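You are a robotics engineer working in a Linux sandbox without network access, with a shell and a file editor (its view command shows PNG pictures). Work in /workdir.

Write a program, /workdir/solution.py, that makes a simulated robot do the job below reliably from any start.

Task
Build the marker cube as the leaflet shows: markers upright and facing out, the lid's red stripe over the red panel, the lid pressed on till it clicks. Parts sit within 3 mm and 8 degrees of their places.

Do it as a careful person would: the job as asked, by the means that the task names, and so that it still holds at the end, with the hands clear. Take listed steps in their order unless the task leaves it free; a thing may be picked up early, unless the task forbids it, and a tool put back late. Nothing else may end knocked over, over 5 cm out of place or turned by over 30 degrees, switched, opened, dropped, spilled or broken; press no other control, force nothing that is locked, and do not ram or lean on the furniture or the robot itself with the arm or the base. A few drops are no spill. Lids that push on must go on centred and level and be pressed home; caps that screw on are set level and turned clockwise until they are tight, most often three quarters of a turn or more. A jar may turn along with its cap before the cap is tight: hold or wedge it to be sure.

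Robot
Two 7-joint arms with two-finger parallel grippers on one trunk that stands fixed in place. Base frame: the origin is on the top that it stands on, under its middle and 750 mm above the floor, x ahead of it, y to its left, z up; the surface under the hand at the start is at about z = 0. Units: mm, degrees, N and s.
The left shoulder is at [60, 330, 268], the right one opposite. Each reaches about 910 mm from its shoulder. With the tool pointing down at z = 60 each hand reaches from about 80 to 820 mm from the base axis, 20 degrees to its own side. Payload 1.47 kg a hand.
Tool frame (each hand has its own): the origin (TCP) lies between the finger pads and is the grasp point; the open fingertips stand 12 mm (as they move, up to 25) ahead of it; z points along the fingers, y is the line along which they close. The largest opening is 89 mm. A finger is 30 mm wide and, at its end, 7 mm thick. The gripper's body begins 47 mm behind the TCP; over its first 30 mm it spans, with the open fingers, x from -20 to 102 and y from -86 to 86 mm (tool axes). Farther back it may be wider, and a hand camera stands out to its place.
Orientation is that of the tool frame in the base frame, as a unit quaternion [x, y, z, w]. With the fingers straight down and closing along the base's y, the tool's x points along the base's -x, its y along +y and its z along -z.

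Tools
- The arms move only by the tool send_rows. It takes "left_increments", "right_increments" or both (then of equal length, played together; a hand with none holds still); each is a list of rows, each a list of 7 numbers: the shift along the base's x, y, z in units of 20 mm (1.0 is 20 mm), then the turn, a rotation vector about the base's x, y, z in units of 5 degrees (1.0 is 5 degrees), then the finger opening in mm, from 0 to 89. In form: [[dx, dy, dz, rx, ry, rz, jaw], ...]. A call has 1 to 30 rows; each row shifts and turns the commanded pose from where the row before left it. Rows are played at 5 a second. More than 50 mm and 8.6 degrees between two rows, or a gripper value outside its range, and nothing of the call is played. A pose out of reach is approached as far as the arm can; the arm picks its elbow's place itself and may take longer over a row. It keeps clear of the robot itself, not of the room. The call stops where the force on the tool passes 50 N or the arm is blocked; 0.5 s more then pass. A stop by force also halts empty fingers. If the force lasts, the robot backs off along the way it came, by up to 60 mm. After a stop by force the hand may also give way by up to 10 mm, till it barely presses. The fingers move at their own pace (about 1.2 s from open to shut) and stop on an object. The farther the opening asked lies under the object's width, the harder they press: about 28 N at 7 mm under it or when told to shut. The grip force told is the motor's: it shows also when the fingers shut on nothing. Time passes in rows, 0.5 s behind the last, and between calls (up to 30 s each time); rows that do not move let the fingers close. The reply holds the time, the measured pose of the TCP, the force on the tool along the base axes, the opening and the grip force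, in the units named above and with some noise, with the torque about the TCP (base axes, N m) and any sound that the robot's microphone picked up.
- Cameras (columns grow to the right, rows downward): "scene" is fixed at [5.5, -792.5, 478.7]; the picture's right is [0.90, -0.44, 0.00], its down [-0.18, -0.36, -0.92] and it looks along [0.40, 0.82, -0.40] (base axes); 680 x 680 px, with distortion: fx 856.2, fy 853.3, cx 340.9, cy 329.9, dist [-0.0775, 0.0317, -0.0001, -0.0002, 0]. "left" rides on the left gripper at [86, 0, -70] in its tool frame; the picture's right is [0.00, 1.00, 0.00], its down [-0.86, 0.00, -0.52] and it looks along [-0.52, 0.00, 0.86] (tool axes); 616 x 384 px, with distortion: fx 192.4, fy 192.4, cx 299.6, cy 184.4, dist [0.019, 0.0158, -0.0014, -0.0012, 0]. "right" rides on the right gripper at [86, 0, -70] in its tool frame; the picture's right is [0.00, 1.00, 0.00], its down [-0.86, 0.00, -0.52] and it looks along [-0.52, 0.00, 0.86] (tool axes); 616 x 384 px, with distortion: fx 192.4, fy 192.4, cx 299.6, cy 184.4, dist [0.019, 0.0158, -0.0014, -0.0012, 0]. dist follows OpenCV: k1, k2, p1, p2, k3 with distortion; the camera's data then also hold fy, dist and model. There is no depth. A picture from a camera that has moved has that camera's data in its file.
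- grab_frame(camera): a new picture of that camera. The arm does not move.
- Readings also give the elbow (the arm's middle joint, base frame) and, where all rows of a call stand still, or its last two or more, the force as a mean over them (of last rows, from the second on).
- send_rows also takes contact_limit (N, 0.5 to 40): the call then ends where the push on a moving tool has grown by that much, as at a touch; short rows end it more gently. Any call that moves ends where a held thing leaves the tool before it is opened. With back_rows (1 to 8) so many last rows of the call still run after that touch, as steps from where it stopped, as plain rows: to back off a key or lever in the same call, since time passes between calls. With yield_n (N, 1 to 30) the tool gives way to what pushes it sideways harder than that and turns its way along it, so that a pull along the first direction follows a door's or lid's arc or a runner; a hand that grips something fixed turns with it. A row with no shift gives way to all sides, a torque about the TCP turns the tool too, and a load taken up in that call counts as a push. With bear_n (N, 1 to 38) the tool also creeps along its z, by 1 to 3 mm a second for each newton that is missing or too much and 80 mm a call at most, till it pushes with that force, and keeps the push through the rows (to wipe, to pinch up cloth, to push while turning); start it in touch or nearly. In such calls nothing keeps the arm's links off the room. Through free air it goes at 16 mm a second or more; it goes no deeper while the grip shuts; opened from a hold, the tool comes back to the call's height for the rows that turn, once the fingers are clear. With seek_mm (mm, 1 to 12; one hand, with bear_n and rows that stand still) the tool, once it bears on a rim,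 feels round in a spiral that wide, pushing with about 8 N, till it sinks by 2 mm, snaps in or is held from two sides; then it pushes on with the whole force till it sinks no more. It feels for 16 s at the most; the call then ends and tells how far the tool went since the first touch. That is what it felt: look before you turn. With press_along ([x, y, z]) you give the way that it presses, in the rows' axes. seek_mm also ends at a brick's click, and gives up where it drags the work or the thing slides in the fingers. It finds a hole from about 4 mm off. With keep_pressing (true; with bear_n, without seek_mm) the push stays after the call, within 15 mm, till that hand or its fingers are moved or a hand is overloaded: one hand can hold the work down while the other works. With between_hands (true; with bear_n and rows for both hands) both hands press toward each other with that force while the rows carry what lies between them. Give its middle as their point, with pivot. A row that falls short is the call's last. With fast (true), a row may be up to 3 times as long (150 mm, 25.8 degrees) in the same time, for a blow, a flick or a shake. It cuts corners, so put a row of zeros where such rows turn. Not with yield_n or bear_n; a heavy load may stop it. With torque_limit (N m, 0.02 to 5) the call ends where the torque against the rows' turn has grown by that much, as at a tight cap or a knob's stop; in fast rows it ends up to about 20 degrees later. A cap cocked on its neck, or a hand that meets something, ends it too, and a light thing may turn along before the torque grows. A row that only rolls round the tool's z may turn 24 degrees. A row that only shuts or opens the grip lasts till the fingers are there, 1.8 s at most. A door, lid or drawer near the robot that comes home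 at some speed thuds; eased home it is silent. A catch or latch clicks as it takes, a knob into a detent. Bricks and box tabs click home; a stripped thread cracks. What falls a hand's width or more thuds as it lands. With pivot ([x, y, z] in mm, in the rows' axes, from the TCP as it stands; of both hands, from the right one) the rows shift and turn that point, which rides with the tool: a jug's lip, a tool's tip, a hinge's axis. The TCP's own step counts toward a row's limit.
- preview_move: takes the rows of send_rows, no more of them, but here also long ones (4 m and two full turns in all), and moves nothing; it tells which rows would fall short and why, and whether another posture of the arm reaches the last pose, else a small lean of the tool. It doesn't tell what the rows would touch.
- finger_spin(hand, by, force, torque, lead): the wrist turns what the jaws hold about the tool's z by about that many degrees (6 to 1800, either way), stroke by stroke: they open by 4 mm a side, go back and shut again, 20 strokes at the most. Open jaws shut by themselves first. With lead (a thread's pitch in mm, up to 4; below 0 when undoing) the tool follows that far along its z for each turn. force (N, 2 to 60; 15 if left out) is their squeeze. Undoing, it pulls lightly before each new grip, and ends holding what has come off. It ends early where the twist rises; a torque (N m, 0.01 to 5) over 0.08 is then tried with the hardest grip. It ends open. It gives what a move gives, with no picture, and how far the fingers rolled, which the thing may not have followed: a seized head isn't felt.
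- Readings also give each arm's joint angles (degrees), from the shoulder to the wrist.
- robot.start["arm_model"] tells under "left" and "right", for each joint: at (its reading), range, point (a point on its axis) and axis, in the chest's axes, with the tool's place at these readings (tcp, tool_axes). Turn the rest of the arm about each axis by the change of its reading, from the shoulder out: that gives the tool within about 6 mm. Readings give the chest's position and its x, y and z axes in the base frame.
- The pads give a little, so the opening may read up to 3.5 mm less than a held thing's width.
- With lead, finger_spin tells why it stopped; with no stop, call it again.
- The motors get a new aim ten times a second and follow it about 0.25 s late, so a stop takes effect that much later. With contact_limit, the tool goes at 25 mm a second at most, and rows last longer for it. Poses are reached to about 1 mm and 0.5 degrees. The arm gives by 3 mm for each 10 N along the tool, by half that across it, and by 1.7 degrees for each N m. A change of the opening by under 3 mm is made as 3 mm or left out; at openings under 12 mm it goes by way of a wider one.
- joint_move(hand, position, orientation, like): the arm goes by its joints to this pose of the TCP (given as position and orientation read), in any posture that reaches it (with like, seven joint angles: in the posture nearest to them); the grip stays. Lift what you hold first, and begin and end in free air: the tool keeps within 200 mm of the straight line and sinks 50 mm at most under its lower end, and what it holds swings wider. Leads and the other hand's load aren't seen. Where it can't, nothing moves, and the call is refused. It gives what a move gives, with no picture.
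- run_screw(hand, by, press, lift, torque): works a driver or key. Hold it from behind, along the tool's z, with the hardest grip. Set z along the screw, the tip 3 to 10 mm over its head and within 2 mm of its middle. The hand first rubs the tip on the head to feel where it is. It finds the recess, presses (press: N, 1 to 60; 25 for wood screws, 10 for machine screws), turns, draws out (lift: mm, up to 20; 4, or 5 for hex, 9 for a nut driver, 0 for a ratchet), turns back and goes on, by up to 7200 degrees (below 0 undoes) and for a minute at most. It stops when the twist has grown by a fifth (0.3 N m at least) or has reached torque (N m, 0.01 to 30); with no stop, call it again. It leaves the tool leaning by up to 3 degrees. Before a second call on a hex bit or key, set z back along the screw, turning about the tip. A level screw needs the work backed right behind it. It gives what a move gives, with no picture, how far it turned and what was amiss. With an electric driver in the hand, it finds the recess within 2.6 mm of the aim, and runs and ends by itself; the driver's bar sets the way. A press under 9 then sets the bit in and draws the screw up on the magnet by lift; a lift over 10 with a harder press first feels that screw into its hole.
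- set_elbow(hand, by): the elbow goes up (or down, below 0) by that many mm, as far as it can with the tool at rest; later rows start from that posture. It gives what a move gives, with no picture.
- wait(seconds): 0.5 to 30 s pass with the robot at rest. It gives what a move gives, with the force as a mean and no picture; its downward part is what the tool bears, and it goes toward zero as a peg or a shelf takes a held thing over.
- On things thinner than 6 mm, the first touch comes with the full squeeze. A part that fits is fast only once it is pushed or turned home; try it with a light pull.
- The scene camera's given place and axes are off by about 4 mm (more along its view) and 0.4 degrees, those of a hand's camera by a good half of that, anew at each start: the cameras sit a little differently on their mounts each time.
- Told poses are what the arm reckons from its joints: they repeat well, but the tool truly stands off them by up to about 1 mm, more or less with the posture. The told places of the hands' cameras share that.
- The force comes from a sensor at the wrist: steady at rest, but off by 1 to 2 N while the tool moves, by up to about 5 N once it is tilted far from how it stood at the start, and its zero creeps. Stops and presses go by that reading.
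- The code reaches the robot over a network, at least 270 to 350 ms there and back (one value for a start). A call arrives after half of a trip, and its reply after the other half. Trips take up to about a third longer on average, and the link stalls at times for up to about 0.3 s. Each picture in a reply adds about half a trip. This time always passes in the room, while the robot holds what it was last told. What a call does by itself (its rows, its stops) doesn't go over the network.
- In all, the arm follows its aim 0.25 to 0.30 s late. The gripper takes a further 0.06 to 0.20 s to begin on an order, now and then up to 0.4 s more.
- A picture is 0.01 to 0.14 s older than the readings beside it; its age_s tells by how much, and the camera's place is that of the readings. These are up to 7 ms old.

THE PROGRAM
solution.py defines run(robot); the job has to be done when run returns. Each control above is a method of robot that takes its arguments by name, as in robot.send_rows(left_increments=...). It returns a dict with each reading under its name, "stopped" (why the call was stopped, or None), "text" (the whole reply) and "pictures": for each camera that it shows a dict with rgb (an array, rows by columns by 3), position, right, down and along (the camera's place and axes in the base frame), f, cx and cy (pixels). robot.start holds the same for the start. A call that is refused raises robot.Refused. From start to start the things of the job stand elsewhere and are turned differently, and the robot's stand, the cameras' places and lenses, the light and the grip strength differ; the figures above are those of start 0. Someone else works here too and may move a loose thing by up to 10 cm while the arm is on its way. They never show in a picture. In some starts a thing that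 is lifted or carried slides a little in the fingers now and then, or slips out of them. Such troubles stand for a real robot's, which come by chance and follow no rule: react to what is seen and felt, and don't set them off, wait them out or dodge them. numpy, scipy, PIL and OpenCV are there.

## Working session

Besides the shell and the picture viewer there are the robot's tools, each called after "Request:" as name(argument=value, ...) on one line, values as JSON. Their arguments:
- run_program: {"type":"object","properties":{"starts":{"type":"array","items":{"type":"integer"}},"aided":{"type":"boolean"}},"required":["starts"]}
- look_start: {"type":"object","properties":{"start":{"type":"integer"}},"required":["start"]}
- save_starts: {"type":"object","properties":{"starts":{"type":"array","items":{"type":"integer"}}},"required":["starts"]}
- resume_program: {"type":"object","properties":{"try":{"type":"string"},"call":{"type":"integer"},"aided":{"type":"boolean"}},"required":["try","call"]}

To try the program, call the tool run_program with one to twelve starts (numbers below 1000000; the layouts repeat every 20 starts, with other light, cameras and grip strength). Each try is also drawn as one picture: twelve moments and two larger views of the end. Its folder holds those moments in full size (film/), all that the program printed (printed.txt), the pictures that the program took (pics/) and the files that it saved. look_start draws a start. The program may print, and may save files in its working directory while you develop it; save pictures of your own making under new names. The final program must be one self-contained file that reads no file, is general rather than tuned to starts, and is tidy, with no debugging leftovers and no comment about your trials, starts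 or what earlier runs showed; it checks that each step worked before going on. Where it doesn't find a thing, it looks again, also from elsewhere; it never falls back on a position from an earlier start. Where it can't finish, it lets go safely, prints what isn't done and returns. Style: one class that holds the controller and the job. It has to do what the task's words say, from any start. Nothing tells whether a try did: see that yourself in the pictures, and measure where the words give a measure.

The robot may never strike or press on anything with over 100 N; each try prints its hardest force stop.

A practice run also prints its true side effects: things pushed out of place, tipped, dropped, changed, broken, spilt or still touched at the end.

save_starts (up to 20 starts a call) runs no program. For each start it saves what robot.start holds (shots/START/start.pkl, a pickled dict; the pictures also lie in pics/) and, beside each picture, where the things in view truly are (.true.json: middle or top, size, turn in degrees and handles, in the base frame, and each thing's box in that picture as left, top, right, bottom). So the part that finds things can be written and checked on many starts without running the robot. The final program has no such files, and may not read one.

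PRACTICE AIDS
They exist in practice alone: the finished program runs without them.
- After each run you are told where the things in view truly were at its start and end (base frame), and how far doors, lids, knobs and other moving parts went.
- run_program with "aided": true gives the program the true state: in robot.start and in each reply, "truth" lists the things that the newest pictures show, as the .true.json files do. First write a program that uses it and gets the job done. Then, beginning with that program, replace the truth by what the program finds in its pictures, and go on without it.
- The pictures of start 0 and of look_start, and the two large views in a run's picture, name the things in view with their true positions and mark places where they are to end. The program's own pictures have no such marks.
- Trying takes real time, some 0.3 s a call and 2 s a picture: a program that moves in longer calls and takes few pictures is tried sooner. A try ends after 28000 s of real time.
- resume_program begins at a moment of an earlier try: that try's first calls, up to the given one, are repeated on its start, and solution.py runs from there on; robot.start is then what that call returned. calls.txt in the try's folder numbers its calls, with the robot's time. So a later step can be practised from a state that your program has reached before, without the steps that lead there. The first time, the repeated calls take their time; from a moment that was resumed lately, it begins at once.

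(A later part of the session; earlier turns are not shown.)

```bash
cd /workdir && cat src/e_see.py src/f_grip.py src/g_find.py
```

```text
# ---------------------------------------------------------------- colours

def ramp(values, low, high):
    return np.clip((values - low) / (high - low), 0, 1)


def table_colour(view):
    """The colour of the bare table, which is the brightest large thing below the camera."""
    rows, columns = np.mgrid[2:int(view.centre[1]) + 20:4, 2:view.rgb.shape[1]:4]
    rays = pixel_rays(view, np.stack([columns, rows], -1))
    colours = view.rgb[rows, columns].reshape(-1, 3)
    ground = view.camera[:3, 3] - rays * (view.camera[2, 3] / np.minimum(rays[:, 2], -1e-3))[:, None]
    below = (abs(ground[:, 0] - 300) < 220) & (abs(ground[:, 1]) < 700)
    plain = colours.min(1) > 0.65 * colours.max(1)
    colours = colours[below & plain] if (below & plain).sum() > 200 else colours
    brightness = colours.mean(1)
    return np.median(colours[brightness > 0.8 * np.percentile(brightness, 95)], axis=0)


def colour_maps(view):
    """For each pixel, how well it matches each colour, from 0 to 1."""
    red, green, blue = np.moveaxis(cv2.GaussianBlur(view.rgb, (0, 0), 0.6) / table_colour(view), -1, 0)
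    top = np.maximum(np.maximum(red, green), blue)
    scale = top + 0.08
    maps = np.zeros(top.shape + (8,), np.float32)
    maps[..., RED] = ramp((red - np.maximum(green, blue)) / scale, 0.18, 0.42)
    maps[..., GREEN] = ramp((green - np.maximum(red, blue)) / scale, 0.05, 0.2)
    maps[..., BLUE] = ramp((blue - np.maximum(red, green)) / scale, 0.15, 0.31)
    maps[..., YELLOW] = ramp((np.minimum(red, green) - blue) / scale, 0.1, 0.32)
    plain = 1 - maps.max(-1)
    maps[..., DARK] = plain * ramp(-top, -0.62, -0.15)
    maps[..., LIGHT] = plain * ramp(top, 0.35, 0.9)
    return maps


def colours_at(view, pixels):
    return np.concatenate([sample(half, pixels) for half in view.maps], axis=-1)


def make_view(picture, camera, gripper, loads=()):
    view = SimpleNamespace(rgb=picture["rgb"].astype(np.float32), camera=camera, gripper=gripper, loads=loads,
                           focal=np.array([picture["f"], picture.get("fy", picture["f"])]),
                           centre=np.array([picture["cx"], picture["cy"]]),
                           dist=np.array(picture.get("dist", np.zeros(5)), float))
    maps = colour_maps(view)
    view.maps = [np.ascontiguousarray(maps[..., :4]), np.ascontiguousarray(maps[..., 4:])]
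    rows, columns = np.mgrid[2:maps.shape[0]:4, 2:maps.shape[1]:4]
    owner = cast([gripper, *loads], camera[:3, 3], pixel_rays(view, np.stack([columns, rows], -1)))[2]
    view.hidden = cv2.resize((owner >= 0).reshape(rows.shape).astype(np.float32), maps.shape[1::-1])
    return view


# ---------------------------------------------------------------- fitting shapes to pictures

def side_lines(body, origin):
    """Points on the lines where the sight from origin grazes the body's cylinders."""
    rows = [np.empty((0, 6))]
    for solid in body.shape.solids:
        offset = (apply(inverse(body.pose), origin) - solid.centre)[:2]
        if solid.bore is None or solid.half[2] < 4 or np.linalg.norm(offset) <= solid.half[0]:
            continue
        spread = np.degrees(np.arccos(solid.half[0] / np.linalg.norm(offset)))
        for sign, height in product((-1, 1), spaced(solid.half[2], body.shape.spacing)):
            point = solid.centre + solid.half[0] * heading(bearing(offset) + sign * spread) + height * UP
            rows.append([[*point, *UP]])
    return np.vstack(rows)


def outline(view, body, others):
    """The body's edges that part two colours in this view."""
    origin = view.camera[:3, 3]
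    edges = np.vstack([body.shape.edges, side_lines(body, origin)])
    edges = edges[in_picture(view, project(view, apply(body.pose, edges[:, :3])), 5)]
    points = apply(body.pose, edges[:, :3])
    rays, reach = unit(points - origin), np.linalg.norm(points - origin, axis=1)
    across = np.cross(rays, edges[:, 3:] @ body.pose[:3, :3].T)
    length, across = np.linalg.norm(across, axis=1), unit(across)
    offsets = np.array([-0.05, 0.05, -1.3, 1.3]) / view.focal[0]
    probes = unit(rays + offsets[:, None, None] * across).reshape(-1, 3)
    bodies = [body, view.gripper, *view.loads, *others]
    distance, colour, owner = (found.reshape(4, -1) for found in cast(bodies, origin, probes))
    keep = (((owner[:2] == 0) & (abs(distance[:2] - reach) < 1.5)).any(0) & (distance[:2].min(0) > reach - 1.5)
            & (colour[0] != colour[1]) & (colour[:2] == colour[2:]).all(0) & (colour != UNSURE).all(0)
            & (colour[0] + colour[1] != LIGHT + GROUND) & (length > 0.25))
    points, across = points[keep], across[keep]
    pixels = project(view, points)
    along = unit(project(view, points + 0.1 * edges[keep, 3:] @ body.pose[:3, :3].T) - pixels)
    normals = along[:, ::-1] * [1, -1]
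    normals *= np.sign(np.sum(normals * (project(view, points + 0.1 * across) - pixels), axis=1))[:, None]
    return SimpleNamespace(view=view, local=edges[keep, :3], normals=normals, before=colour[0, keep],
                           after=colour[1, keep])


def match_edges(edges, pixels, reach):
    """Looks across each expected edge for its change of colour; sets target and weight."""
    steps = np.arange(-reach - 2, reach + 2.01, 0.5)
    each, along = np.arange(len(pixels)), edges.normals[:, ::-1] * [1, -1]
    line = pixels[:, None] + steps[:, None] * edges.normals[:, None]
    strips = line + np.array([-1, 0, 1])[:, None, None, None] * along[:, None]
    colours = colours_at(edges.view, strips).mean(0)
    colours[..., LIGHT] *= 0.5
    level = colours[each, :, edges.after] - colours[each, :, edges.before]
    change = (level[:, 4:] - level[:, :-4])[:, 2:-2]
    best = np.argmax(change * (1 - 0.3 * (steps[4:-4] / reach) ** 2), axis=1)
    strength, best = change[each, best], best + 4
    rgb = sample(edges.view.rgb, strips).mean(0)
    profile = np.einsum("nsc,nc->ns", rgb, rgb[each, best + 3] - rgb[each, best - 3])
    slope = np.zeros_like(profile)
    slope[:, 1:-1] = profile[:, 2:] - profile[:, :-2]
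    best += np.argmax(slope[each[:, None], best[:, None] + np.arange(-2, 3)], axis=1) - 2
    left, middle, right = (slope[each, best + step] for step in (-1, 0, 1))
    peak = np.clip((right - left) / (2 * np.maximum(2 * middle - left - right, 1e-6)), -1, 1)
    edges.target = pixels + (steps[best] + 0.5 * peak)[:, None] * edges.normals
    edges.weight = ramp(strength, 0.08, 0.3) * in_picture(edges.view, edges.target, 3)


def edge_errors(edges, pose, camera=None):
    pixels = project(edges.view, apply(pose, edges.local), camera)
    return np.sum((pixels - edges.target) * edges.normals, axis=1)


def robust_solve(errors, weights, values, spreads, tolerance):
    """Gauss-Newton with outliers cut off; spreads say how far each value may be from zero."""
    free = np.flatnonzero(spreads)
    for _ in range(4):
        current = errors(values)
        slopes = np.stack([(errors(values + 0.01 * np.eye(len(values))[k]) - current) / 0.01 for k in free], 1)
        trust = weights / (1 + (current / tolerance) ** 2) ** 2
        prior = 1 / spreads[free] ** 2
        values = values.copy()
        values[free] -= np.linalg.solve(slopes.T * trust @ slopes + np.diag(prior),
                                        slopes.T * trust @ current + prior * values[free])
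    return values


def fit(body, views, others, spreads, reaches=(5, 3, 2, 1.5), frame=None):
    """Moves a body till its outline lies on the pictures' edges.

    spreads say how freely it may shift along and turn about the axes of frame.
    Returns the moved body, with the share of its outline that was found as its score.
    """
    frame = shift(*body.pose[:3, 3]) if frame is None else frame
    values, spreads = np.zeros(6), np.array(spreads, float)

    def pose_at(step):
        return frame @ nudged(np.eye(4), step) @ inverse(frame) @ body.pose

    def errors(step):
        return np.concatenate([edge_errors(edges, pose_at(step)) for edges in found])

    moved = SimpleNamespace(**vars(body))
    moved.score, moved.seen = 0.0, 0
    for reach in reaches:
        found = [edges for edges in (outline(view, moved, others) for view in views) if len(edges.local)]
        moved.seen = sum(len(edges.local) for edges in found)
        if moved.seen < 10:
            moved.score = 0.0
            break
        for edges in found:
            match_edges(edges, project(edges.view, apply(moved.pose, edges.local)), reach)
        weights = np.concatenate([edges.weight for edges in found])
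        values = robust_solve(errors, weights, values, spreads, 0.6 * reach)
        moved.pose = pose_at(values)
        moved.score = float(np.mean((weights > 0.2) & (abs(errors(values)) < 1)))
    return moved


def fit_camera(body, views, others):
    """The correction of the camera's place that makes views of a level body agree, and the body's pose."""
    told = [view.camera for view in views]
    values, spreads = np.zeros(12), np.array([3, 3, 3, 0.3, 0.3, 0.3, 10, 10, 0, 0, 0, 10])

    def errors(step):
        return np.concatenate([edge_errors(edges, nudged(body.pose, step[6:]), camera @ nudged(np.eye(4), step[:6]))
                               for edges, camera in zip(found, told)])

    for reach in (6, 4, 3, 2, 1.5):
        moved = SimpleNamespace(shape=body.shape, pose=nudged(body.pose, values[6:]))
        found = [outline(view, moved, others) for view in views]
        for edges in found:
            match_edges(edges, project(edges.view, apply(moved.pose, edges.local)), reach)
        weights = np.concatenate([edges.weight for edges in found])
        values = robust_solve(errors, weights, values, spreads, 0.6 * reach)
        for view, camera in zip(views, told):
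            view.camera = camera @ nudged(np.eye(4), values[:6])
    score = np.mean((weights > 0.2) & (abs(errors(values)) < 1))
    return nudged(np.eye(4), values[:6]), nudged(body.pose, values[6:]), score


# ---------------------------------------------------------------- the gripper

CAMERA_MOUNT = shift(85.8, 0, -70.7) @ turn(y=-31.1) @ turn(z=90)


def finger_reach(opening):
    """How far the fingertips stand ahead of the TCP; the fingers swing on links 55 mm long."""
    return np.sqrt(55 ** 2 - (opening / 2 - 8.2) ** 2) - 30


def gripper_body(pose, opening):
    """The parts of the gripper that hide things from its camera, a little oversize."""
    tip, inner = finger_reach(opening), opening / 2 - 1
    solids = [box(UNSURE, (0, 0, -90), (76, 110, 86))]
    for side in (-1, 1):
        solids += [box(UNSURE, (0, side * (inner + 5), tip - 24), (34, 10, 52)),
                   box(UNSURE, (0, side * (inner + 8), tip - 39), (34, 16, 40)),
                   box(UNSURE, (0, side * (inner + 17), tip - 55), (38, 30, 40))]
    return SimpleNamespace(shape=shape(solids), pose=pose)


# ---------------------------------------------------------------- finding parts

CELL = 4.0                                                  # the step of the search grid
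BENCH = np.array([[110.0, -600.0], [540.0, 680.0]])         # corners of the ground that is searched
SIGHT = 480.0                                               # farther off, a part is too small in a picture
RECOGNISED = 0.38                                           # the least quality of a fit that is believed
CONFIRMED = 0.45                                            # the same for close views


def unhidden(view, points):
    """The pixels of points, and which of them are in the picture, near enough and clear of the fingers."""
    pixels = project(view, points)
    near = np.linalg.norm(points - view.camera[:3, 3], axis=-1) < SIGHT
    return pixels, near & in_picture(view, pixels, 1) & (sample(view.hidden, pixels) < 0.5)


def colour_volume(views, low, high):
    """How well the views together show each colour in each cell of a grid: an array by colour, z, x and y."""
    x, y, z = np.arange(low[0], high[0], CELL), np.arange(low[1], high[1], CELL), np.arange(0, 124, CELL)
    volume = np.zeros((UNSURE, len(z), len(x), len(y)), np.float32)
    for level, height in enumerate(z):
        cells = np.stack(np.meshgrid(x, y, height, indexing="ij"), -1)[:, :, 0]
        total, count = 0.0, 0.5
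        for view in views:
            pixels, seen = unhidden(view, cells)
            total, count = total + colours_at(view, pixels) * seen[..., None], count + seen
        volume[:, level] = np.moveaxis(total[..., :UNSURE], -1, 0) / count
    return volume


def depth_in(solid, points):
    """How far points lie inside a solid; below zero they are outside."""
    offset = abs(points - solid.centre)
    if solid.bore is None:
        return (solid.half - offset).min(-1)
    radius = np.linalg.norm(offset[:, :2], axis=1)
    return np.min([solid.half[2] - offset[:, 2], solid.half[0] - radius, radius - (solid.bore or -np.inf)], axis=0)


def grid_in(low, high, spacing):
    axes = [(a + b) / 2 + spaced((b - a) / 2, spacing) for a, b in zip(low, high)]
    return np.array(list(product(*axes)))


def pattern(body):
    """Points that tell a body: (colour, weight, points) for each of its colours and for the air around it."""
    solids, groups = body.shape.solids, []
    colours = [body.colour] if body.colour else {solid.colour for solid in solids} - {UNSURE}
    for colour in colours:
        inside = []
        for index, solid in enumerate(solids):
            if solid.colour == colour:
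                points = grid_in(solid.centre - solid.half, solid.centre + solid.half, CELL)
                keep = depth_in(solid, points) >= 0
                for later in solids[index + 1:]:
                    keep &= (later.colour == colour) | (depth_in(later, points) < -2.5)
                inside += list(points[keep])
        groups += [(colour, 1 / len(colours), np.array(inside))] if inside else []
    if body.colour:
        points = grid_in(body.shape.low - 10, body.shape.high + 10, CELL)
        depth = np.max([depth_in(solid, points) for solid in solids], axis=0)
        groups.append((body.colour, -0.7, points[(depth < -5) & (depth > -10)]))
    chance = np.random.default_rng(0)
    return [(colour, weight, chance.permutation(points)[:150]) for colour, weight, points in groups]


def rests(body):
    """The ways in which a body may rest on level ground, with its middle over the origin."""
    standing = {"weight": [0], "post": range(0, 90, 30), "panel": range(0, 180, 10)}.get(body.kind, range(0, 360, 8))
    lying = {"weight": range(0, 360, 20), "post": range(0, 180, 8), "panel": range(0, 180, 15)}.get(body.kind, [])
    on_side = shift(0, body.shape.high[2] / 2, body.shape.high[1]) @ turn(x=90)
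    return [turn(z=yaw) for yaw in standing] + [turn(z=yaw) @ on_side for yaw in lying]


def candidates(body, volume, low, count):
    """The poses at which the colours in the volume fit a body best."""
    margin, size = 22, volume.shape[2:]
    padded = np.pad(volume, ((0, 0), (0, 0), (margin, margin), (margin, margin)))
    poses = [raised(rest, floor) for rest in rests(body) for floor in (0, BOARD)]
    groups, scores = pattern(body), np.zeros((len(poses), *size), np.float32)
    for score, pose in zip(scores, poses):
        for colour, weight, points in groups:
            cells = np.round(apply(pose, points) / CELL).astype(int) + [margin, margin, 0]
            cells = cells[cells[:, 2] >= 0]
            score += weight / len(cells) * sum(padded[colour, z, x:x + size[0], y:y + size[1]] for x, y, z in cells)
    found = []
    for _ in range(count):
        index, x, y = np.unravel_index(scores.argmax(), scores.shape)
        found.append(shift(*(low + CELL * np.array([x, y]))) @ poses[index])
        scores[:, max(x - 5, 0):x + 6, max(y - 5, 0):y + 6] = -1
    return found


def agreement(body, views, others):
    """How well the pictures show the body's colours where it would be seen."""
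    points = apply(body.pose, grid_in(body.shape.low, body.shape.high, max(body.shape.high - body.shape.low) / 12))
    matches = [np.zeros(5)]
    for view in views:
        pixels, seen = unhidden(view, points)
        _, colour, owner = cast([body, *others], view.camera[:3, 3], unit(points[seen] - view.camera[:3, 3]))
        shown = (owner == 0) & (colour == body.colour if body.colour else colour != UNSURE)
        matches.append(colours_at(view, pixels[seen])[np.arange(len(colour)), colour][shown])
    return float(np.mean(np.concatenate(matches)))


def middle(body):
    return apply(body.pose, (body.shape.low + body.shape.high) / 2)


def at(body, pose):
    return SimpleNamespace(**{**vars(body), "pose": pose})


def overlaps(body, others):
    """Whether a good part of a body lies where others are."""
    points = apply(body.pose, pattern(body)[0][2])
    depths = [depth_in(solid, apply(inverse(other.pose), points)) for other in others for solid in other.shape.solids
              if solid.colour != UNSURE and np.linalg.norm(middle(other) - middle(body)) < 150]
    return bool(depths) and np.mean(np.max(depths, axis=0) > -1.5) > 0.3


def likenesses(body):
    """The poses from which a fit has to start to tell which way round a body is."""
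    centre = shift(*(body.shape.low + body.shape.high) / 2)
    standing = tilt(body.pose) < 45
    spins = {"panel": (0, 180), "post": (0, -22, 22, 45) if standing else (0,)}.get(body.kind, (0,))
    rolls = (0,) if standing or body.kind != "panel" else (0, 180)
    return [body.pose @ centre @ turn(z=spin) @ turn(y=roll) @ inverse(centre) for spin in spins for roll in rolls]


def levelled(body):
    """The pose at which a body rests flat on the table or a board, if it nearly does."""
    upward, centre = body.pose[2, :3], middle(body)
    axis = np.argmax(abs(upward))
    lean = np.degrees(np.cross(body.pose[:3, axis] * np.sign(upward[axis]), UP))
    bottom = centre[2] - (body.shape.high - body.shape.low)[axis] / 2
    floor = BOARD if bottom > BOARD / 2 else 0
    if np.linalg.norm(lean) > (2.5 if body.kind in ("base", "lid") else 6) or abs(bottom - floor) > 4:
        return None
    return shift(*centre + (floor - bottom) * UP) @ turn(*lean) @ shift(*-centre) @ body.pose


def rated(body, views, others):
    body.quality = body.score * agreement(body, views, others)
    return body


def settled(body, views, others, starts=None):
    """Fits a roughly placed body; its quality, from 0 to 1, says how much the result looks like it."""
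    frame, depth = shift(*middle(body)), 6 if len(views) > 1 else 1
    fits = [fit(at(body, pose), views, others, [10, 10, depth, 1.5, 1.5, 10], (7, 4, 2.5, 1.5), frame)
            for pose in starts or [body.pose]]
    body = max((rated(fitted, views, others) for fitted in fits), key=lambda fitted: fitted.quality)
    level = levelled(body)
    if level is not None:
        body = fit(at(body, level), views, others, [3, 3, 0.5, 0, 0, 3], (2.5, 1.5), shift(*middle(body)))
    return rated(body, views, others)


def find(body, views, others, volume, low):
    """The body where it fits the pictures best and nothing else is, or None."""
    rough = [at(body, pose) for pose in candidates(body, volume, low, 16)]
    found = []
    for guess in [guess for guess in rough if not overlaps(guess, others)][:4]:
        showing = [view for view in views if unhidden(view, middle(guess)[None])[1][0]]
        showing.sort(key=lambda view: np.linalg.norm(view.camera[:3, 3] - middle(guess)))
        found.append(settled(guess, showing[:5], others, likenesses(guess)))
    found = [fitted for fitted in found if fitted.quality > RECOGNISED and not overlaps(fitted, others)]
    return max(found, key=lambda fitted: fitted.quality, default=None)
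```

```bash
cd /workdir && cat src/h_plan.py src/m_arm.py
```

```text
# ---------------------------------------------------------------- the arms

HANDS = ("left", "right")
OTHER = {"left": "right", "right": "left"}
SIDE = {"left": 1, "right": -1}
SHOULDERS = {hand: np.array([60.0, 330.0 * SIDE[hand], 268.0]) for hand in HANDS}
PARKED = {hand: tool_pose((250, 530 * SIDE[hand], 340), 120 * SIDE[hand]) for hand in HANDS}
SURVEY = {hand: [tool_pose((x, y * SIDE[hand], z), yaw * SIDE[hand])
                 for x, y, z, yaw in ((330, 400, 300, 90), (300, 380, 220, 180), (330, 200, 220, 90), (330, 130, 240, 0))]
          for hand in HANDS}
CLEAR_HEIGHT = 128.0        # over everything on the bench, the finished cube included


def azimuth(hand, pose):
    return bearing(pose[:3, 3] - SHOULDERS[hand])


def twist(hand, pose):
    """How far the wrist is rolled from its middle, where the camera is on the side away from the shoulder."""
    return wrap(tool_yaw(pose) - azimuth(hand, pose) - 180)


def route(hand, start, goal, height):
    """Up to a height, across and down, rolling the wrist the way that keeps it off its limit."""
    first, last = (raised(pose, max(0, height - pose[2, 3])) for pose in (start, goal))
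    roll = twist(hand, last) - twist(hand, first)
    leans = [turn(z=-tool_yaw(pose)) @ shift(*-pose[:3, 3]) @ pose for pose in (first, last)]
    count = int(max(abs(roll) / 32, gap(first, last) / 135)) + 1
    poses = [first] if first[2, 3] > start[2, 3] + 0.5 else []
    for share in np.arange(1, count + 1) / count:
        place = shift(*(first[:3, 3] * (1 - share) + last[:3, 3] * share))
        yaw = azimuth(hand, place) + 180 + twist(hand, first) + share * roll
        poses.append(place @ turn(z=yaw) @ nudged(leans[0], share * step_between(*leans)))
    return [*poses, goal] if last[2, 3] > goal[2, 3] + 0.5 else poses


def strain(hand, pose):
    """How near a pose brings the arm, elbow up, to the ends of its reach or of its wrist's travel."""
    along = pose[:3, 2]
    wrist = pose[:3, 3] - 247 * along - SHOULDERS[hand]
    outward = heading(bearing(wrist))
    joint = wrist - 76 * unit(outward - (outward @ along) * along)
    span = np.linalg.norm(joint)
    bend = np.arccos(np.clip((span ** 2 + 360 ** 2 - 298 ** 2) / (2 * span * 360), -1, 1))
    slope = np.arcsin(joint[2] / span) - bend - np.radians(12.4)
    hinge = np.cross(np.cos(slope) * outward + np.sin(slope) * UP, along)
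    flex = np.degrees(np.arcsin(np.linalg.norm(hinge)))
    flipped = hinge @ np.cross(UP, outward) < -0.15
    roll = SIDE[hand] * np.degrees(np.arctan2(hinge @ pose[:3, 0], -hinge @ pose[:3, 1]))
    excess = [(145 - span) / 8, (120 - span) / 2, (span - 590) / 20, (span - 625) / 2, (22 - flex) / 4, 4 * flipped,
              (roll - 95) / 15, (-roll - 130) / 10, (abs(roll) - 152) / 2]
    return np.maximum(excess, 0).sum() + abs(roll + 50) / 300 + span / 1000


# ---------------------------------------------------------------- choosing grips

def gripper_blocks(opening):
    """The gripper as blocks seen along the fingers, mirrored in y: middle, half sizes and how far ahead they end."""
    inner, tip = opening / 2, finger_reach(opening)
    return np.array([(0, inner + 3.5, 15, 3.5, tip), (0, inner + 7, 15, 7, tip - 13), (0, inner + 22, 15, 17, tip - 37),
                     (0, inner + 34, 15, 14, -35), (0, 0, 30, 53, -47), (90, 0, 16, 15, -58), (55, 0, 25, 7, -80),
                     (-40, 0, 14, 17, -87), (0, 0, 45, 45, -153)])


def obstacle_points(bodies):
    """Points all over the bodies, the arms' columns and the pole between them."""
    points = [SHOULDERS[hand] * [1, 1, 0] + 62 * heading(angle) + height * UP
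              for hand in HANDS for angle in range(0, 360, 15) for height in range(0, 340, 20)]
    points += [30 * heading(angle) + height * UP for angle in range(0, 360, 30) for height in range(0, 500, 20)]
    for body in bodies:
        inside = [grid_in(solid.centre - solid.half, solid.centre + solid.half, 8) for solid in body.shape.solids]
        points += list(apply(body.pose, np.vstack([body.shape.edges[::3, :3], *inside])))
    return np.array(points)


def crowding(pose, opening, obstacles, back):
    """How near the gripper comes to obstacles on its way to a pose, and to the clutter behind x = back."""
    blocks = gripper_blocks(opening)
    local = apply(inverse(pose), obstacles)
    local = local[(abs(local[:, :2]) < 125).all(1) & (local[:, 2] < 45)]
    local[:, 1] = abs(local[:, 1])
    aside = (abs(local[:, None, :2] - blocks[:, :2]) - blocks[:, 2:4]).max(-1)
    room = np.maximum(aside, local[:, None, 2] - blocks[:, 4]).min(initial=50)
    corners = apply(pose, [(x + a * wide, b * (y + long), front) for x, y, wide, long, front in blocks for a, b in CORNERS])
    beyond = np.max(corners[:, 0] - 0.7 * corners[:, 2]) - back
    return max(0, 12 - room) / 8 + max(0, 4 - room) * 1.5 + max(0, beyond) / 12


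def top_grip(part, yaw, pitch=0):
    """A grip from the top, with which a part can be put in; pose is the tool's in the part's frame."""
    kind = KINDS[part.kind]
    tips = tool_pose(UP * (kind.tips + 0.17 * abs(pitch)), yaw, pitch)
    return SimpleNamespace(pose=tips @ shift(z=-finger_reach(kind.width)), width=kind.width, opening=kind.opening,
                           depth=part.shape.high[2] - kind.tips + 0.2 * abs(pitch), yaw=yaw, pitch=pitch, spin=None)


def side_grip(part, spin, roll):
    """A grip from the side, which leaves the top free for the other hand."""
    side = SIDE_GRIPS[part.kind]
    tips = turn(z=spin) @ tool_pose((0, -side.past, side.height), -90, 90) @ turn(z=roll)
    return SimpleNamespace(pose=tips @ shift(z=-finger_reach(side.width)), width=side.width, opening=side.opening,
                           depth=part.shape.high[1] + side.past, roll=roll, spin=spin)


def grips(part):
    """The grips with which the fingers point roughly down on a part as it rests."""
    kind = KINDS[part.kind]
    found = [top_grip(part, yaw, pitch) for yaw in kind.turns for pitch in kind.pitches]
    if part.kind in SIDE_GRIPS:
        spin = min(kind.turns, key=lambda spin: (part.pose @ side_grip(part, spin, 0).pose)[2, 2])
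        found += [side_grip(part, spin, roll) for roll in (0, 180)]
    return [grip for grip in found if tilt(part.pose @ grip.pose) > 135]


def meeting(giver, part, grip, base):
    """Where a part is handed over, leaning toward the other hand and away from the base; and that hand's grip."""
    spin = (0 if giver == "left" else 180) - grip.spin
    place = max((shift(270, y * SIDE[giver], 160) for y in (0, 120)), key=lambda place: gap(place, base.pose))
    return place @ turn(x=45 * SIDE[giver]) @ turn(z=spin), top_grip(part, 180 - spin)


def seat_turns(part):
    """The turns about its own axis with which a part fits its seat."""
    return KINDS[part.kind].turns if part.kind in ("weight", "post") else (0,)

# ---------------------------------------------------------------- the controller and the job

ATTEMPTS = 8                # for each part
NUDGES = [(0, 0), (0, 0)] + [radius * heading(angle)[:2] for radius, count in ((0.8, 6), (1.6, 9))
                             for angle in np.arange(count) * 360 / count]


class CubeBuilder:
    """Finds the parts, puts them in one by one and checks each step; a step that fails raises RuntimeError."""

    def __init__(self, robot):
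        self.robot, self.reading = robot, robot.start
        self.jaw = {hand: 89.0 for hand in HANDS}
        self.offset = {hand: np.zeros(3) for hand in HANDS}
        self.correction = {hand: np.eye(4) for hand in HANDS}
        self.loads = {}
        self.base, self.parts, self.holders = make_base(), make_parts(), []
        self.back = BENCH[1, 0]

    # ------------------------------------------------------------ moving

    def pose(self, hand):
        """The hand's pose, in the same frame as the places that its camera is told to have."""
        pose = shift(*(self.reading[f"{hand}_position"] + self.offset[hand]))
        pose[:3, :3] = Rotation.from_quat(self.reading[f"{hand}_orientation"]).as_matrix()
        return pose

    def opening(self, hand):
        return self.reading[f"{hand}_opening"]

    def play(self, hand, rows, **options):
        """Plays rows, keeps track of what the hands carry and says whether a touch ended the call."""
        self.reading = self.robot.send_rows(**{f"{hand}_increments": rows}, **options)
        log_move(self, hand, options)  #dev
        stopped = self.reading["stopped"] or ""
        for carrier, load in list(self.loads.items()):
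            load.part.pose = self.pose(carrier) @ load.hold
            if self.opening(carrier) < load.width - 2.5 or (carrier == hand and "left the tool" in stopped):
                load.part.lost = True
                del self.loads[carrier]
                raise RuntimeError("it slipped out of the fingers")
        if stopped and not options:
            raise RuntimeError(f"the {hand} arm was stopped")
        return bool(stopped)

    def move(self, hand, *poses, pace=35.0, **options):
        """Moves along straight lines through the poses; says whether a touch ended the move."""
        rows, last = [], self.pose(hand)
        self.goal = poses[-1]  #dev
        for pose in poses:
            step = step_between(last, pose)
            count = int(max(np.linalg.norm(step[:3]) / pace, np.linalg.norm(step[3:]) / 8.2)) + 1
            rows += [[*(step[:3] / count / 20).tolist(), *(step[3:] / count / 5).tolist(), self.jaw[hand]]] * count
            last = pose
        for first in range(0, len(rows), 30):
            if self.play(hand, rows[first:first + 30], **options):
                return True
        if not options and abs(step_between(last, self.pose(hand))).max() > 10:
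            raise RuntimeError(f"the {hand} arm fell short")
        return False

    def set_jaw(self, hand, opening):
        self.jaw[hand] = float(opening)
        self.play(hand, [[0] * 6 + [self.jaw[hand]]])

    def let_go(self, hand):
        self.set_jaw(hand, self.loads.pop(hand).grip.opening)

    def clear_height(self, hand):
        """The TCP's height at which the fingers and what they carry pass over everything."""
        load = self.loads.get(hand)
        if load is None:
            return CLEAR_HEIGHT + 28
        corners = list(product(*zip(load.part.shape.low, load.part.shape.high)))
        return CLEAR_HEIGHT + max(28, self.pose(hand)[2, 3] - apply(self.pose(hand) @ load.hold, corners)[:, 2].min())

    def travel(self, hand, goal):
        self.move(hand, *route(hand, self.pose(hand), goal, self.clear_height(hand)))

    def swivelled(self, hand):
        """Whether the elbow has wandered far to the side."""
        return abs(self.reading[f"{hand}_joint angles"][2]) > 55

    def unwind(self, hand):
        """Goes by the joints to the parking place, into the arm's natural posture."""
        goal, side = PARKED[hand], SIDE[hand]
        like = [-side * azimuth(hand, goal), -40, 0, 135, 0, 85, side * twist(hand, goal)]
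        self.reading = self.robot.joint_move(hand=hand, position=goal[:3, 3].tolist(), like=[float(a) for a in like],
                                             orientation=Rotation.from_matrix(goal[:3, :3]).as_quat().tolist())
        self.goal = goal; log_move(self, hand, 'joint')  #dev

    def park(self, hand):
        if gap(self.pose(hand), PARKED[hand]) > 20:
            self.travel(hand, PARKED[hand])
        if abs(self.reading[f"{hand}_joint angles"][2]) > 30:
            self.unwind(hand)

    def take_turn(self, hand):
        """Gets the other arm out of the way and this one into a good posture."""
        self.park(OTHER[hand])
        if self.swivelled(hand) and hand not in self.loads:
            self.park(hand)

    # ------------------------------------------------------------ looking

    def look(self, hand):
        picture = self.robot.grab_frame(camera=hand)["pictures"][hand]
        tool = told_camera(picture) @ inverse(CAMERA_MOUNT)
        self.offset[hand] += 0.25 * (tool - self.pose(hand))[:3, 3]
        loads = [at(load.part, tool @ load.hold) for carrier, load in self.loads.items() if carrier == hand]
        view = make_view(picture, told_camera(picture) @ self.correction[hand], gripper_body(tool, self.opening(hand)), loads)
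        log_view(self, hand, view, picture)  #dev
        return view

    def look_from(self, hand, pose):
        self.travel(hand, pose)
        return self.look(hand)

    def bodies(self, besides=None):
        """What is known to be on the bench."""
        absent = [besides, *(load.part for load in self.loads.values())]
        loose = [part for part in self.parts if not part.mounted and not part.lost]
        return [body for body in [self.base, *loose, *self.holders]
                if body.pose is not None and all(body is not other for other in absent)]

    def look_over(self, hand):
        """Views of the hand's half of the bench."""
        self.take_turn(hand)
        return [self.look_from(hand, pose) for pose in SURVEY[hand]]

    def look_round(self, hand, place):
        """Views of a place from three sides."""
        views = []
        for roll in (-110, -20, 70):
            yaw = azimuth(hand, shift(*place)) + 180 + SIDE[hand] * roll
            spot = np.clip((place + 50 * heading(yaw))[:2], (260, -560), (430, 600))
            outward = spot - SHOULDERS[hand][:2]
            spot = SHOULDERS[hand][:2] + unit(outward) * min(np.linalg.norm(outward), 620)
            views.append(self.look_from(hand, tool_pose((*spot, 215), yaw)))
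        return views

    def spot(self, body, views, low, high, volume=None):
        """Searches the views for a body between two corners of the ground; says whether it was found."""
        volume = colour_volume(views, low, high) if volume is None else volume
        found = find(body, views, self.bodies(body), volume, low)
        log('spot', body.name, found and (P(found.pose), round(found.quality, 2)))  #dev
        if found is not None:
            body.pose, body.lost = found.pose, False
        return found is not None

    def search(self, body, hand):
        """Looks for a body round the place where it was last, then all over the bench."""
        views = []
        if body.pose is not None:
            self.take_turn(hand)
            place = middle(body)
            views = self.look_round(hand, place)
            if self.spot(body, views, np.maximum(place[:2] - 180, BENCH[0]), np.minimum(place[:2] + 180, BENCH[1])):
                return
        for looker in (OTHER[hand], hand):
            views += self.look_over(looker)
        if not self.spot(body, views, *BENCH):
            raise RuntimeError(f"the {body.name} is nowhere to be seen")

    def sight(self, body, views, starts=None, others=()):
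        """Fits a body to close views; says whether it is where it was thought to be."""
        fitted = settled(body, views, [*self.bodies(body), *others], starts)
        log('sight', body.name, P(fitted.pose), 'moved', step_between(body.pose, fitted.pose).round(1), 'q', fitted.quality, fitted.score, fitted.seen)  #dev
        if fitted.quality > CONFIRMED:
            body.pose = fitted.pose
        return fitted.quality > CONFIRMED

    def sight_load(self, hand, view):
        """Finds how the carried part lies in the fingers, where it may have slid down."""
        load, tool = self.loads[hand], view.gripper.pose
        bare = SimpleNamespace(**{**vars(view), "loads": ()})
        frame = tool_pose(apply(tool, 12 * UP), tool_yaw(tool))
        fits = [fit(at(load.part, raised(tool @ load.hold, -slide)), [bare], self.bodies(), [0.4, 0.5, 5, 0.3, 1, 0.3],
                    (3, 2, 1.5), frame) for slide in (0, 4, 8, 12)]
        best = max(fits, key=lambda fitted: fitted.score)
        best = fits[0] if fits[0].score > best.score - 0.08 else best
        log('load', step_between(inverse(load.grip.pose), inverse(tool) @ best.pose), [round(f.score, 2) for f in fits], best.seen)  #dev
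        if best.score > 0.6 and best.seen > 25:
            load.hold = inverse(tool) @ best.pose
            view.loads = [best]

    def calibrate(self, hand):
        """Looks at the base from four sides to find where the hand's camera truly sits."""
        self.take_turn(hand)
        views = []
        for roll, back, height in ((-120, 60, 175), (-45, 10, 145), (30, 60, 145), (100, 10, 175)):
            yaw = azimuth(hand, self.base.pose) + 180 + SIDE[hand] * roll
            views.append(self.look_from(hand, tool_pose(self.base.pose[:3, 3] + back * heading(yaw) + height * UP, yaw)))
        level = at(self.base, shift(*self.base.pose[:2, 3]) @ turn(z=bearing(self.base.pose[:, 0])))
        correction, pose, score = fit_camera(level, views, self.bodies(self.base))
        log('calibrate', hand, step_between(np.eye(4), correction), P(pose), score)  #dev
        if score > 0.8:
            self.correction[hand], self.base.pose = self.correction[hand] @ correction, pose
        return score > 0.8

    def survey(self):
        """Sets the arms in order, calibrates both cameras on the base and notes where the parts are."""
        for hand in HANDS:
            self.move(hand, raised(self.pose(hand), max(0, 340 - self.pose(hand)[2, 3])))
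        for hand in HANDS:
            self.unwind(hand)
        views = {hand: self.look_over(hand) for hand in HANDS}
        if not self.spot(self.base, sum(views.values(), []), *BENCH):
            self.search(self.base, "right")
        for hand in HANDS[::-1]:
            for _ in range(3):
                if self.calibrate(hand):
                    break
                self.search(self.base, hand)
            else:
                raise RuntimeError(f"the {hand} camera could not be calibrated")
            for view in views[hand]:
                view.camera = view.camera @ self.correction[hand]
        views = sum(views.values(), [])
        volume = colour_volume(views, *BENCH)
        for part in self.parts[::-1]:
            if self.spot(part, views, *BENCH, volume) and part.kind == "panel" and tilt(part.pose) < 10:
                self.holders.append(SimpleNamespace(shape=rails_shape(), pose=part.pose))
        self.back = max(body.pose[0, 3] for body in self.bodies()) + 25
```

```bash
cd /workdir && cat src/n_job.py
```

```text
    # ------------------------------------------------------------ planning

    def effort(self, hand, pose, opening, obstacles):
        """How awkward it is for a hand to go down to a pose."""
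        return (max(strain(hand, pose), strain(hand, raised(pose, 120))) + (180 - tilt(pose)) / 25
                + crowding(pose, opening, obstacles, self.back))

    def best_seating(self, hand, part, grip, obstacles):
        """The least effort with which a hand puts a part in, and the seat turned to suit it."""
        turned = [part.seat @ turn(z=spin) for spin in seat_turns(part)]
        efforts = [self.effort(hand, self.base.pose @ seat @ grip.pose, grip.opening, obstacles) for seat in turned]
        return min(efforts), turned[np.argmin(efforts)]

    def choose_grip(self, part, hands=HANDS):
        """The hand and the grip that make the least effort of taking a part and putting it in."""
        obstacles = obstacle_points(self.bodies(part))
        plans = []
        for hand, grip in product(hands, grips(part)):
            pose = part.pose @ grip.pose
            failures = sum(tried == hand and np.linalg.norm(step_between(place, pose)) < 35 for tried, place in part.failures)
            plans.append([self.effort(hand, pose, grip.opening, obstacles) + 0.8 * failures, hand, grip])
        if not plans:
            part.lost = True
            raise RuntimeError("it lies so that it can't be gripped")
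        plans = sorted(plans, key=lambda plan: plan[0])[:20]
        for plan in plans:
            _, hand, grip = plan
            if grip.spin is not None:
                pose, taking = meeting(hand, part, grip, self.base)
                plan[0] += 2 + strain(hand, pose @ grip.pose) / 3
                hand, grip = OTHER[hand], taking
            plan[0] += self.best_seating(hand, part, grip, obstacles)[0]
        log('plans', [(round(c, 1), h[0], round(tool_yaw(part.pose @ g.pose)), getattr(g, 'pitch', 'side')) for c, h, g in sorted(plans, key=lambda plan: plan[0])[:4]])  #dev
        return min(plans, key=lambda plan: plan[0])[1:]

    def lookout(self, hand, pose):
        """A pose near the given one, and clear of the bench, with the camera more nearly over the work."""
        pose = raised(pose, max(0, self.clear_height(hand) - 10 - pose[2, 3]))
        shifted = [shift(*aside * heading(tool_yaw(pose))) @ pose for aside in (65, 45, 25, 0)]
        obstacles = obstacle_points([])
        efforts = [strain(hand, pose) + crowding(pose, self.jaw[hand], obstacles, self.back) for pose in shifted]
        return shifted[np.argmin(efforts + 0.3 * np.arange(4))]

    # ------------------------------------------------------------ taking parts

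    def close_on(self, hand, part, grip):
        """Comes down on a part from just short of it, shuts the fingers and checks what they hold."""
        goal = part.pose @ grip.pose
        self.move(hand, goal @ shift(z=-grip.depth - 4))
        self.move(hand, goal @ shift(z=-grip.depth - 2), goal, contact_limit=6, pace=5)
        if np.linalg.norm(step_between(goal, self.pose(hand))[:3]) > 4:
            raise RuntimeError("the fingers met something on their way to it")
        self.set_jaw(hand, max(0, grip.width - 10))
        if not max(1, grip.width - 3.5) < self.opening(hand) < grip.width + 2:
            self.set_jaw(hand, grip.opening)
            raise RuntimeError("the fingers did not close on it properly")
        error = step_between(inverse(grip.pose), inverse(self.pose(hand)) @ part.pose)
        hold = nudged(inverse(grip.pose), error * [1, 0, 1, 0, 1, 0])
        return SimpleNamespace(part=part, grip=grip, hold=hold, width=self.opening(hand))

    def pick_up(self, part):
        """Looks at a part from over it and from close by, grips it and lifts it; returns the hand."""
        if part.lost or part.pose is None:
            self.search(part, "left" if part.pose is None or part.pose[1, 3] > 0 else "right")
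        hand, grip = self.choose_grip(part)
        self.take_turn(hand)
        part.failures.append((hand, part.pose @ grip.pose))
        self.jaw[hand] = 89.0
        views = [self.look_from(hand, self.lookout(hand, part.pose @ grip.pose))]
        part.lost = not self.sight(part, views, likenesses(part) if part.kind == "post" else None)
        if not part.lost:
            part.failures.pop()
            hand, grip = self.choose_grip(part, [hand])
            part.failures.append((hand, part.pose @ grip.pose))
            self.jaw[hand] = float(grip.opening)
            short = part.pose @ grip.pose @ shift(z=-grip.depth - 10)
            self.move(hand, *route(hand, self.pose(hand), short, self.pose(hand)[2, 3]))
            views.append(self.look(hand))
            part.lost = not self.sight(part, views)
        if part.lost:
            part.failures.pop()
            raise RuntimeError("it is not where it was")
        self.loads[hand] = self.close_on(hand, part, grip)
        part.failures.pop()
        self.move(hand, raised(self.pose(hand), 20), pace=5)
        return hand

    def hand_over(self, giver):
        """Shows a part that is held from the side to the other hand, which takes it from the top."""
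        taker, load = OTHER[giver], self.loads[giver]
        part = load.part
        self.take_turn(giver)
        pose, grip = meeting(giver, part, load.grip, self.base)
        shown = pose @ load.grip.pose
        self.travel(giver, tool_pose(shown[:3, 3], tool_yaw(shown)))
        self.move(giver, shown)
        self.jaw[taker] = 89.0
        far = part.pose @ grip.pose @ shift(z=-150)
        self.travel(taker, tool_pose(far[:3, 3], tool_yaw(far)))
        self.move(taker, far, part.pose @ grip.pose @ shift(x=-50, z=-grip.depth - 55))
        others = [gripper_body(self.pose(giver), self.opening(giver))]
        views = [self.look(taker)]
        for close in (False, True):
            if not self.sight(part, views, others=others):
                raise RuntimeError("it can't be made out in the other hand")
            load.hold = inverse(self.pose(giver)) @ part.pose
            if not close:
                self.jaw[taker] = float(grip.opening)
                self.move(taker, part.pose @ grip.pose @ shift(z=-grip.depth - 10))
                views.append(self.look(taker))
        taken = self.close_on(taker, part, grip)
        self.let_go(giver)
        self.loads[taker] = taken
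        self.move(giver, self.pose(giver) @ shift(z=-70))
        self.move(giver, tool_pose(self.pose(giver)[:3, 3] + (0, 60 * SIDE[giver], 0), tool_yaw(shown)))
        self.park(giver)
        self.move(taker, tool_pose(self.pose(taker)[:3, 3], tool_yaw(far)))
        return taker

    # ------------------------------------------------------------ putting parts in

    def over_seat(self, hand, seat, height, nudge=(0, 0)):
        """The hand's pose that has its load so high over the seat."""
        return self.base.pose @ shift(*nudge, height) @ seat @ inverse(self.loads[hand].hold)

    def shifted_over_seat(self, hand, seat, height, nudge):
        """The same by a shift alone, which puts the load's foot right however the hand leans."""
        foot = (self.pose(hand) @ self.loads[hand].hold)[:3, 3]
        return shift(*(apply(self.base.pose @ seat, (*nudge, height)) - foot)) @ self.pose(hand)

    def aim(self, hand, views):
        """Takes one more picture and fits both the load and the base to it."""
        views.append(self.look(hand))
        self.sight_load(hand, views[-1])
        if not self.sight(self.base, views):
            self.search(self.base, hand)
            raise RuntimeError("the base is not where it was")

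    def put_in(self, hand):
        """Brings the load over its seat, lowers it till it is home, and lets go."""
        load = self.loads[hand]
        part, entry = load.part, KINDS[load.part.kind].entry
        self.take_turn(hand)
        seat = self.best_seating(hand, part, load.grip, obstacle_points(self.bodies()))[1]
        self.travel(hand, self.lookout(hand, self.over_seat(hand, seat, entry)))
        views = []
        self.aim(hand, views)
        self.move(hand, self.over_seat(hand, seat, ROD_TOP + 12 - seat[2, 3]), self.over_seat(hand, seat, entry + 10))
        self.aim(hand, views)
        self.move(hand, self.over_seat(hand, seat, entry + 7))
        for number, nudge in enumerate(NUDGES):
            if number == 1:
                self.aim(hand, [])
            heights = (entry + 3.5, -3.5)
            self.move(hand, *(self.shifted_over_seat(hand, seat, height, nudge) for height in heights), pace=4,
                      contact_limit=6)
            height = (inverse(self.base.pose @ seat) @ part.pose)[2, 3]
            log('INSERT', part.name, number, 'height', height, (inverse(self.base.pose @ seat) @ part.pose)[:2, 3])  #dev
            if height < (4.5 if part.kind == "lid" else 3):
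                break
            self.move(hand, self.shifted_over_seat(hand, seat, entry + 6, nudge), pace=10)
        else:
            raise RuntimeError("it does not go in")
        if part.kind == "lid":
            self.press_lid(hand)
        self.let_go(hand)
        self.check_seat(hand, part, seat)

    def press_lid(self, hand):
        for force in (30, 38):
            self.play(hand, [[0] * 6 + [self.jaw[hand]]] * 3, bear_n=force)
            if self.reading.get("heard"):
                return
        raise RuntimeError("it does not click")

    def check_seat(self, hand, part, seat):
        """Looks whether a part sits in its seat; if so, it counts as a piece of the base from now on."""
        part.pose, part.lost = self.base.pose @ seat, True
        self.jaw[hand] = max(self.jaw[hand], float(KINDS[part.kind].opening))
        view = self.look_from(hand, self.lookout(hand, self.pose(hand)))
        whole = at(self.base, self.base.pose)
        whole.shape = shape(self.base.shape.solids + placed(part.shape.solids, part.seat))
        whole = settled(whole, [view], self.bodies(self.base))
        bare = at(self.base, whole.pose)
        fitted = fit(at(part, whole.pose @ seat), [view], [bare, *self.bodies(self.base)], [1, 1, 4, 1, 1, 1], (4, 2.5, 1.5))
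        fitted = rated(fitted, [view], [bare, *self.bodies(self.base)])
        error = step_between(whole.pose @ seat, fitted.pose)
        log('check', part.name, 'whole', whole.quality, step_between(self.base.pose, whole.pose).round(1), 'part', fitted.quality, fitted.score, fitted.seen, error)  #dev
        if whole.quality < CONFIRMED or fitted.quality < 0.3 or np.linalg.norm(error[:3]) > 3:
            raise RuntimeError("it is not seen in its seat")
        self.base.pose, self.base.shape, part.mounted = whole.pose, whole.shape, True

    # ------------------------------------------------------------ the job

    def recover(self):
        """Opens empty fingers and draws both hands back from the work."""
        for hand in HANDS:
            pose = self.pose(hand)
            if hand not in self.loads and self.jaw[hand] < 20:
                self.set_jaw(hand, 22)
            if pose[2, 3] < self.clear_height(hand) - 15:
                self.move(hand, raised(pose, self.clear_height(hand) - pose[2, 3]))

    def mount(self, part):
        taken = [other.seat for other in self.parts if other.mounted]
        part.seat = next(seat for seat in seats(part) if not any(np.allclose(seat, other) for other in taken))
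        for _ in range(ATTEMPTS):
            log('====', part.name)  #dev
            try:
                hand = next(iter(self.loads), None) or self.pick_up(part)
                if self.loads[hand].grip.spin is not None:
                    hand = self.hand_over(hand)
                self.put_in(hand)
                return
            except RuntimeError as trouble:
                print(f"{part.name}: {trouble}")
                log('TROUBLE', part.name, trouble)  #dev
                self.recover()
        raise RuntimeError(f"the {part.name} could not be put in")

    def build(self):
        try:
            self.survey()
            for part in self.parts:
                self.mount(part)
            print("The marker cube is built.")
        except (RuntimeError, self.robot.Refused) as trouble:
            print(f"Stopped: {trouble}. Not in place:", ", ".join(part.name for part in self.parts if not part.mounted))
        for hand in HANDS:
            self.park(hand)


def run(robot):
    CubeBuilder(robot).build()
```

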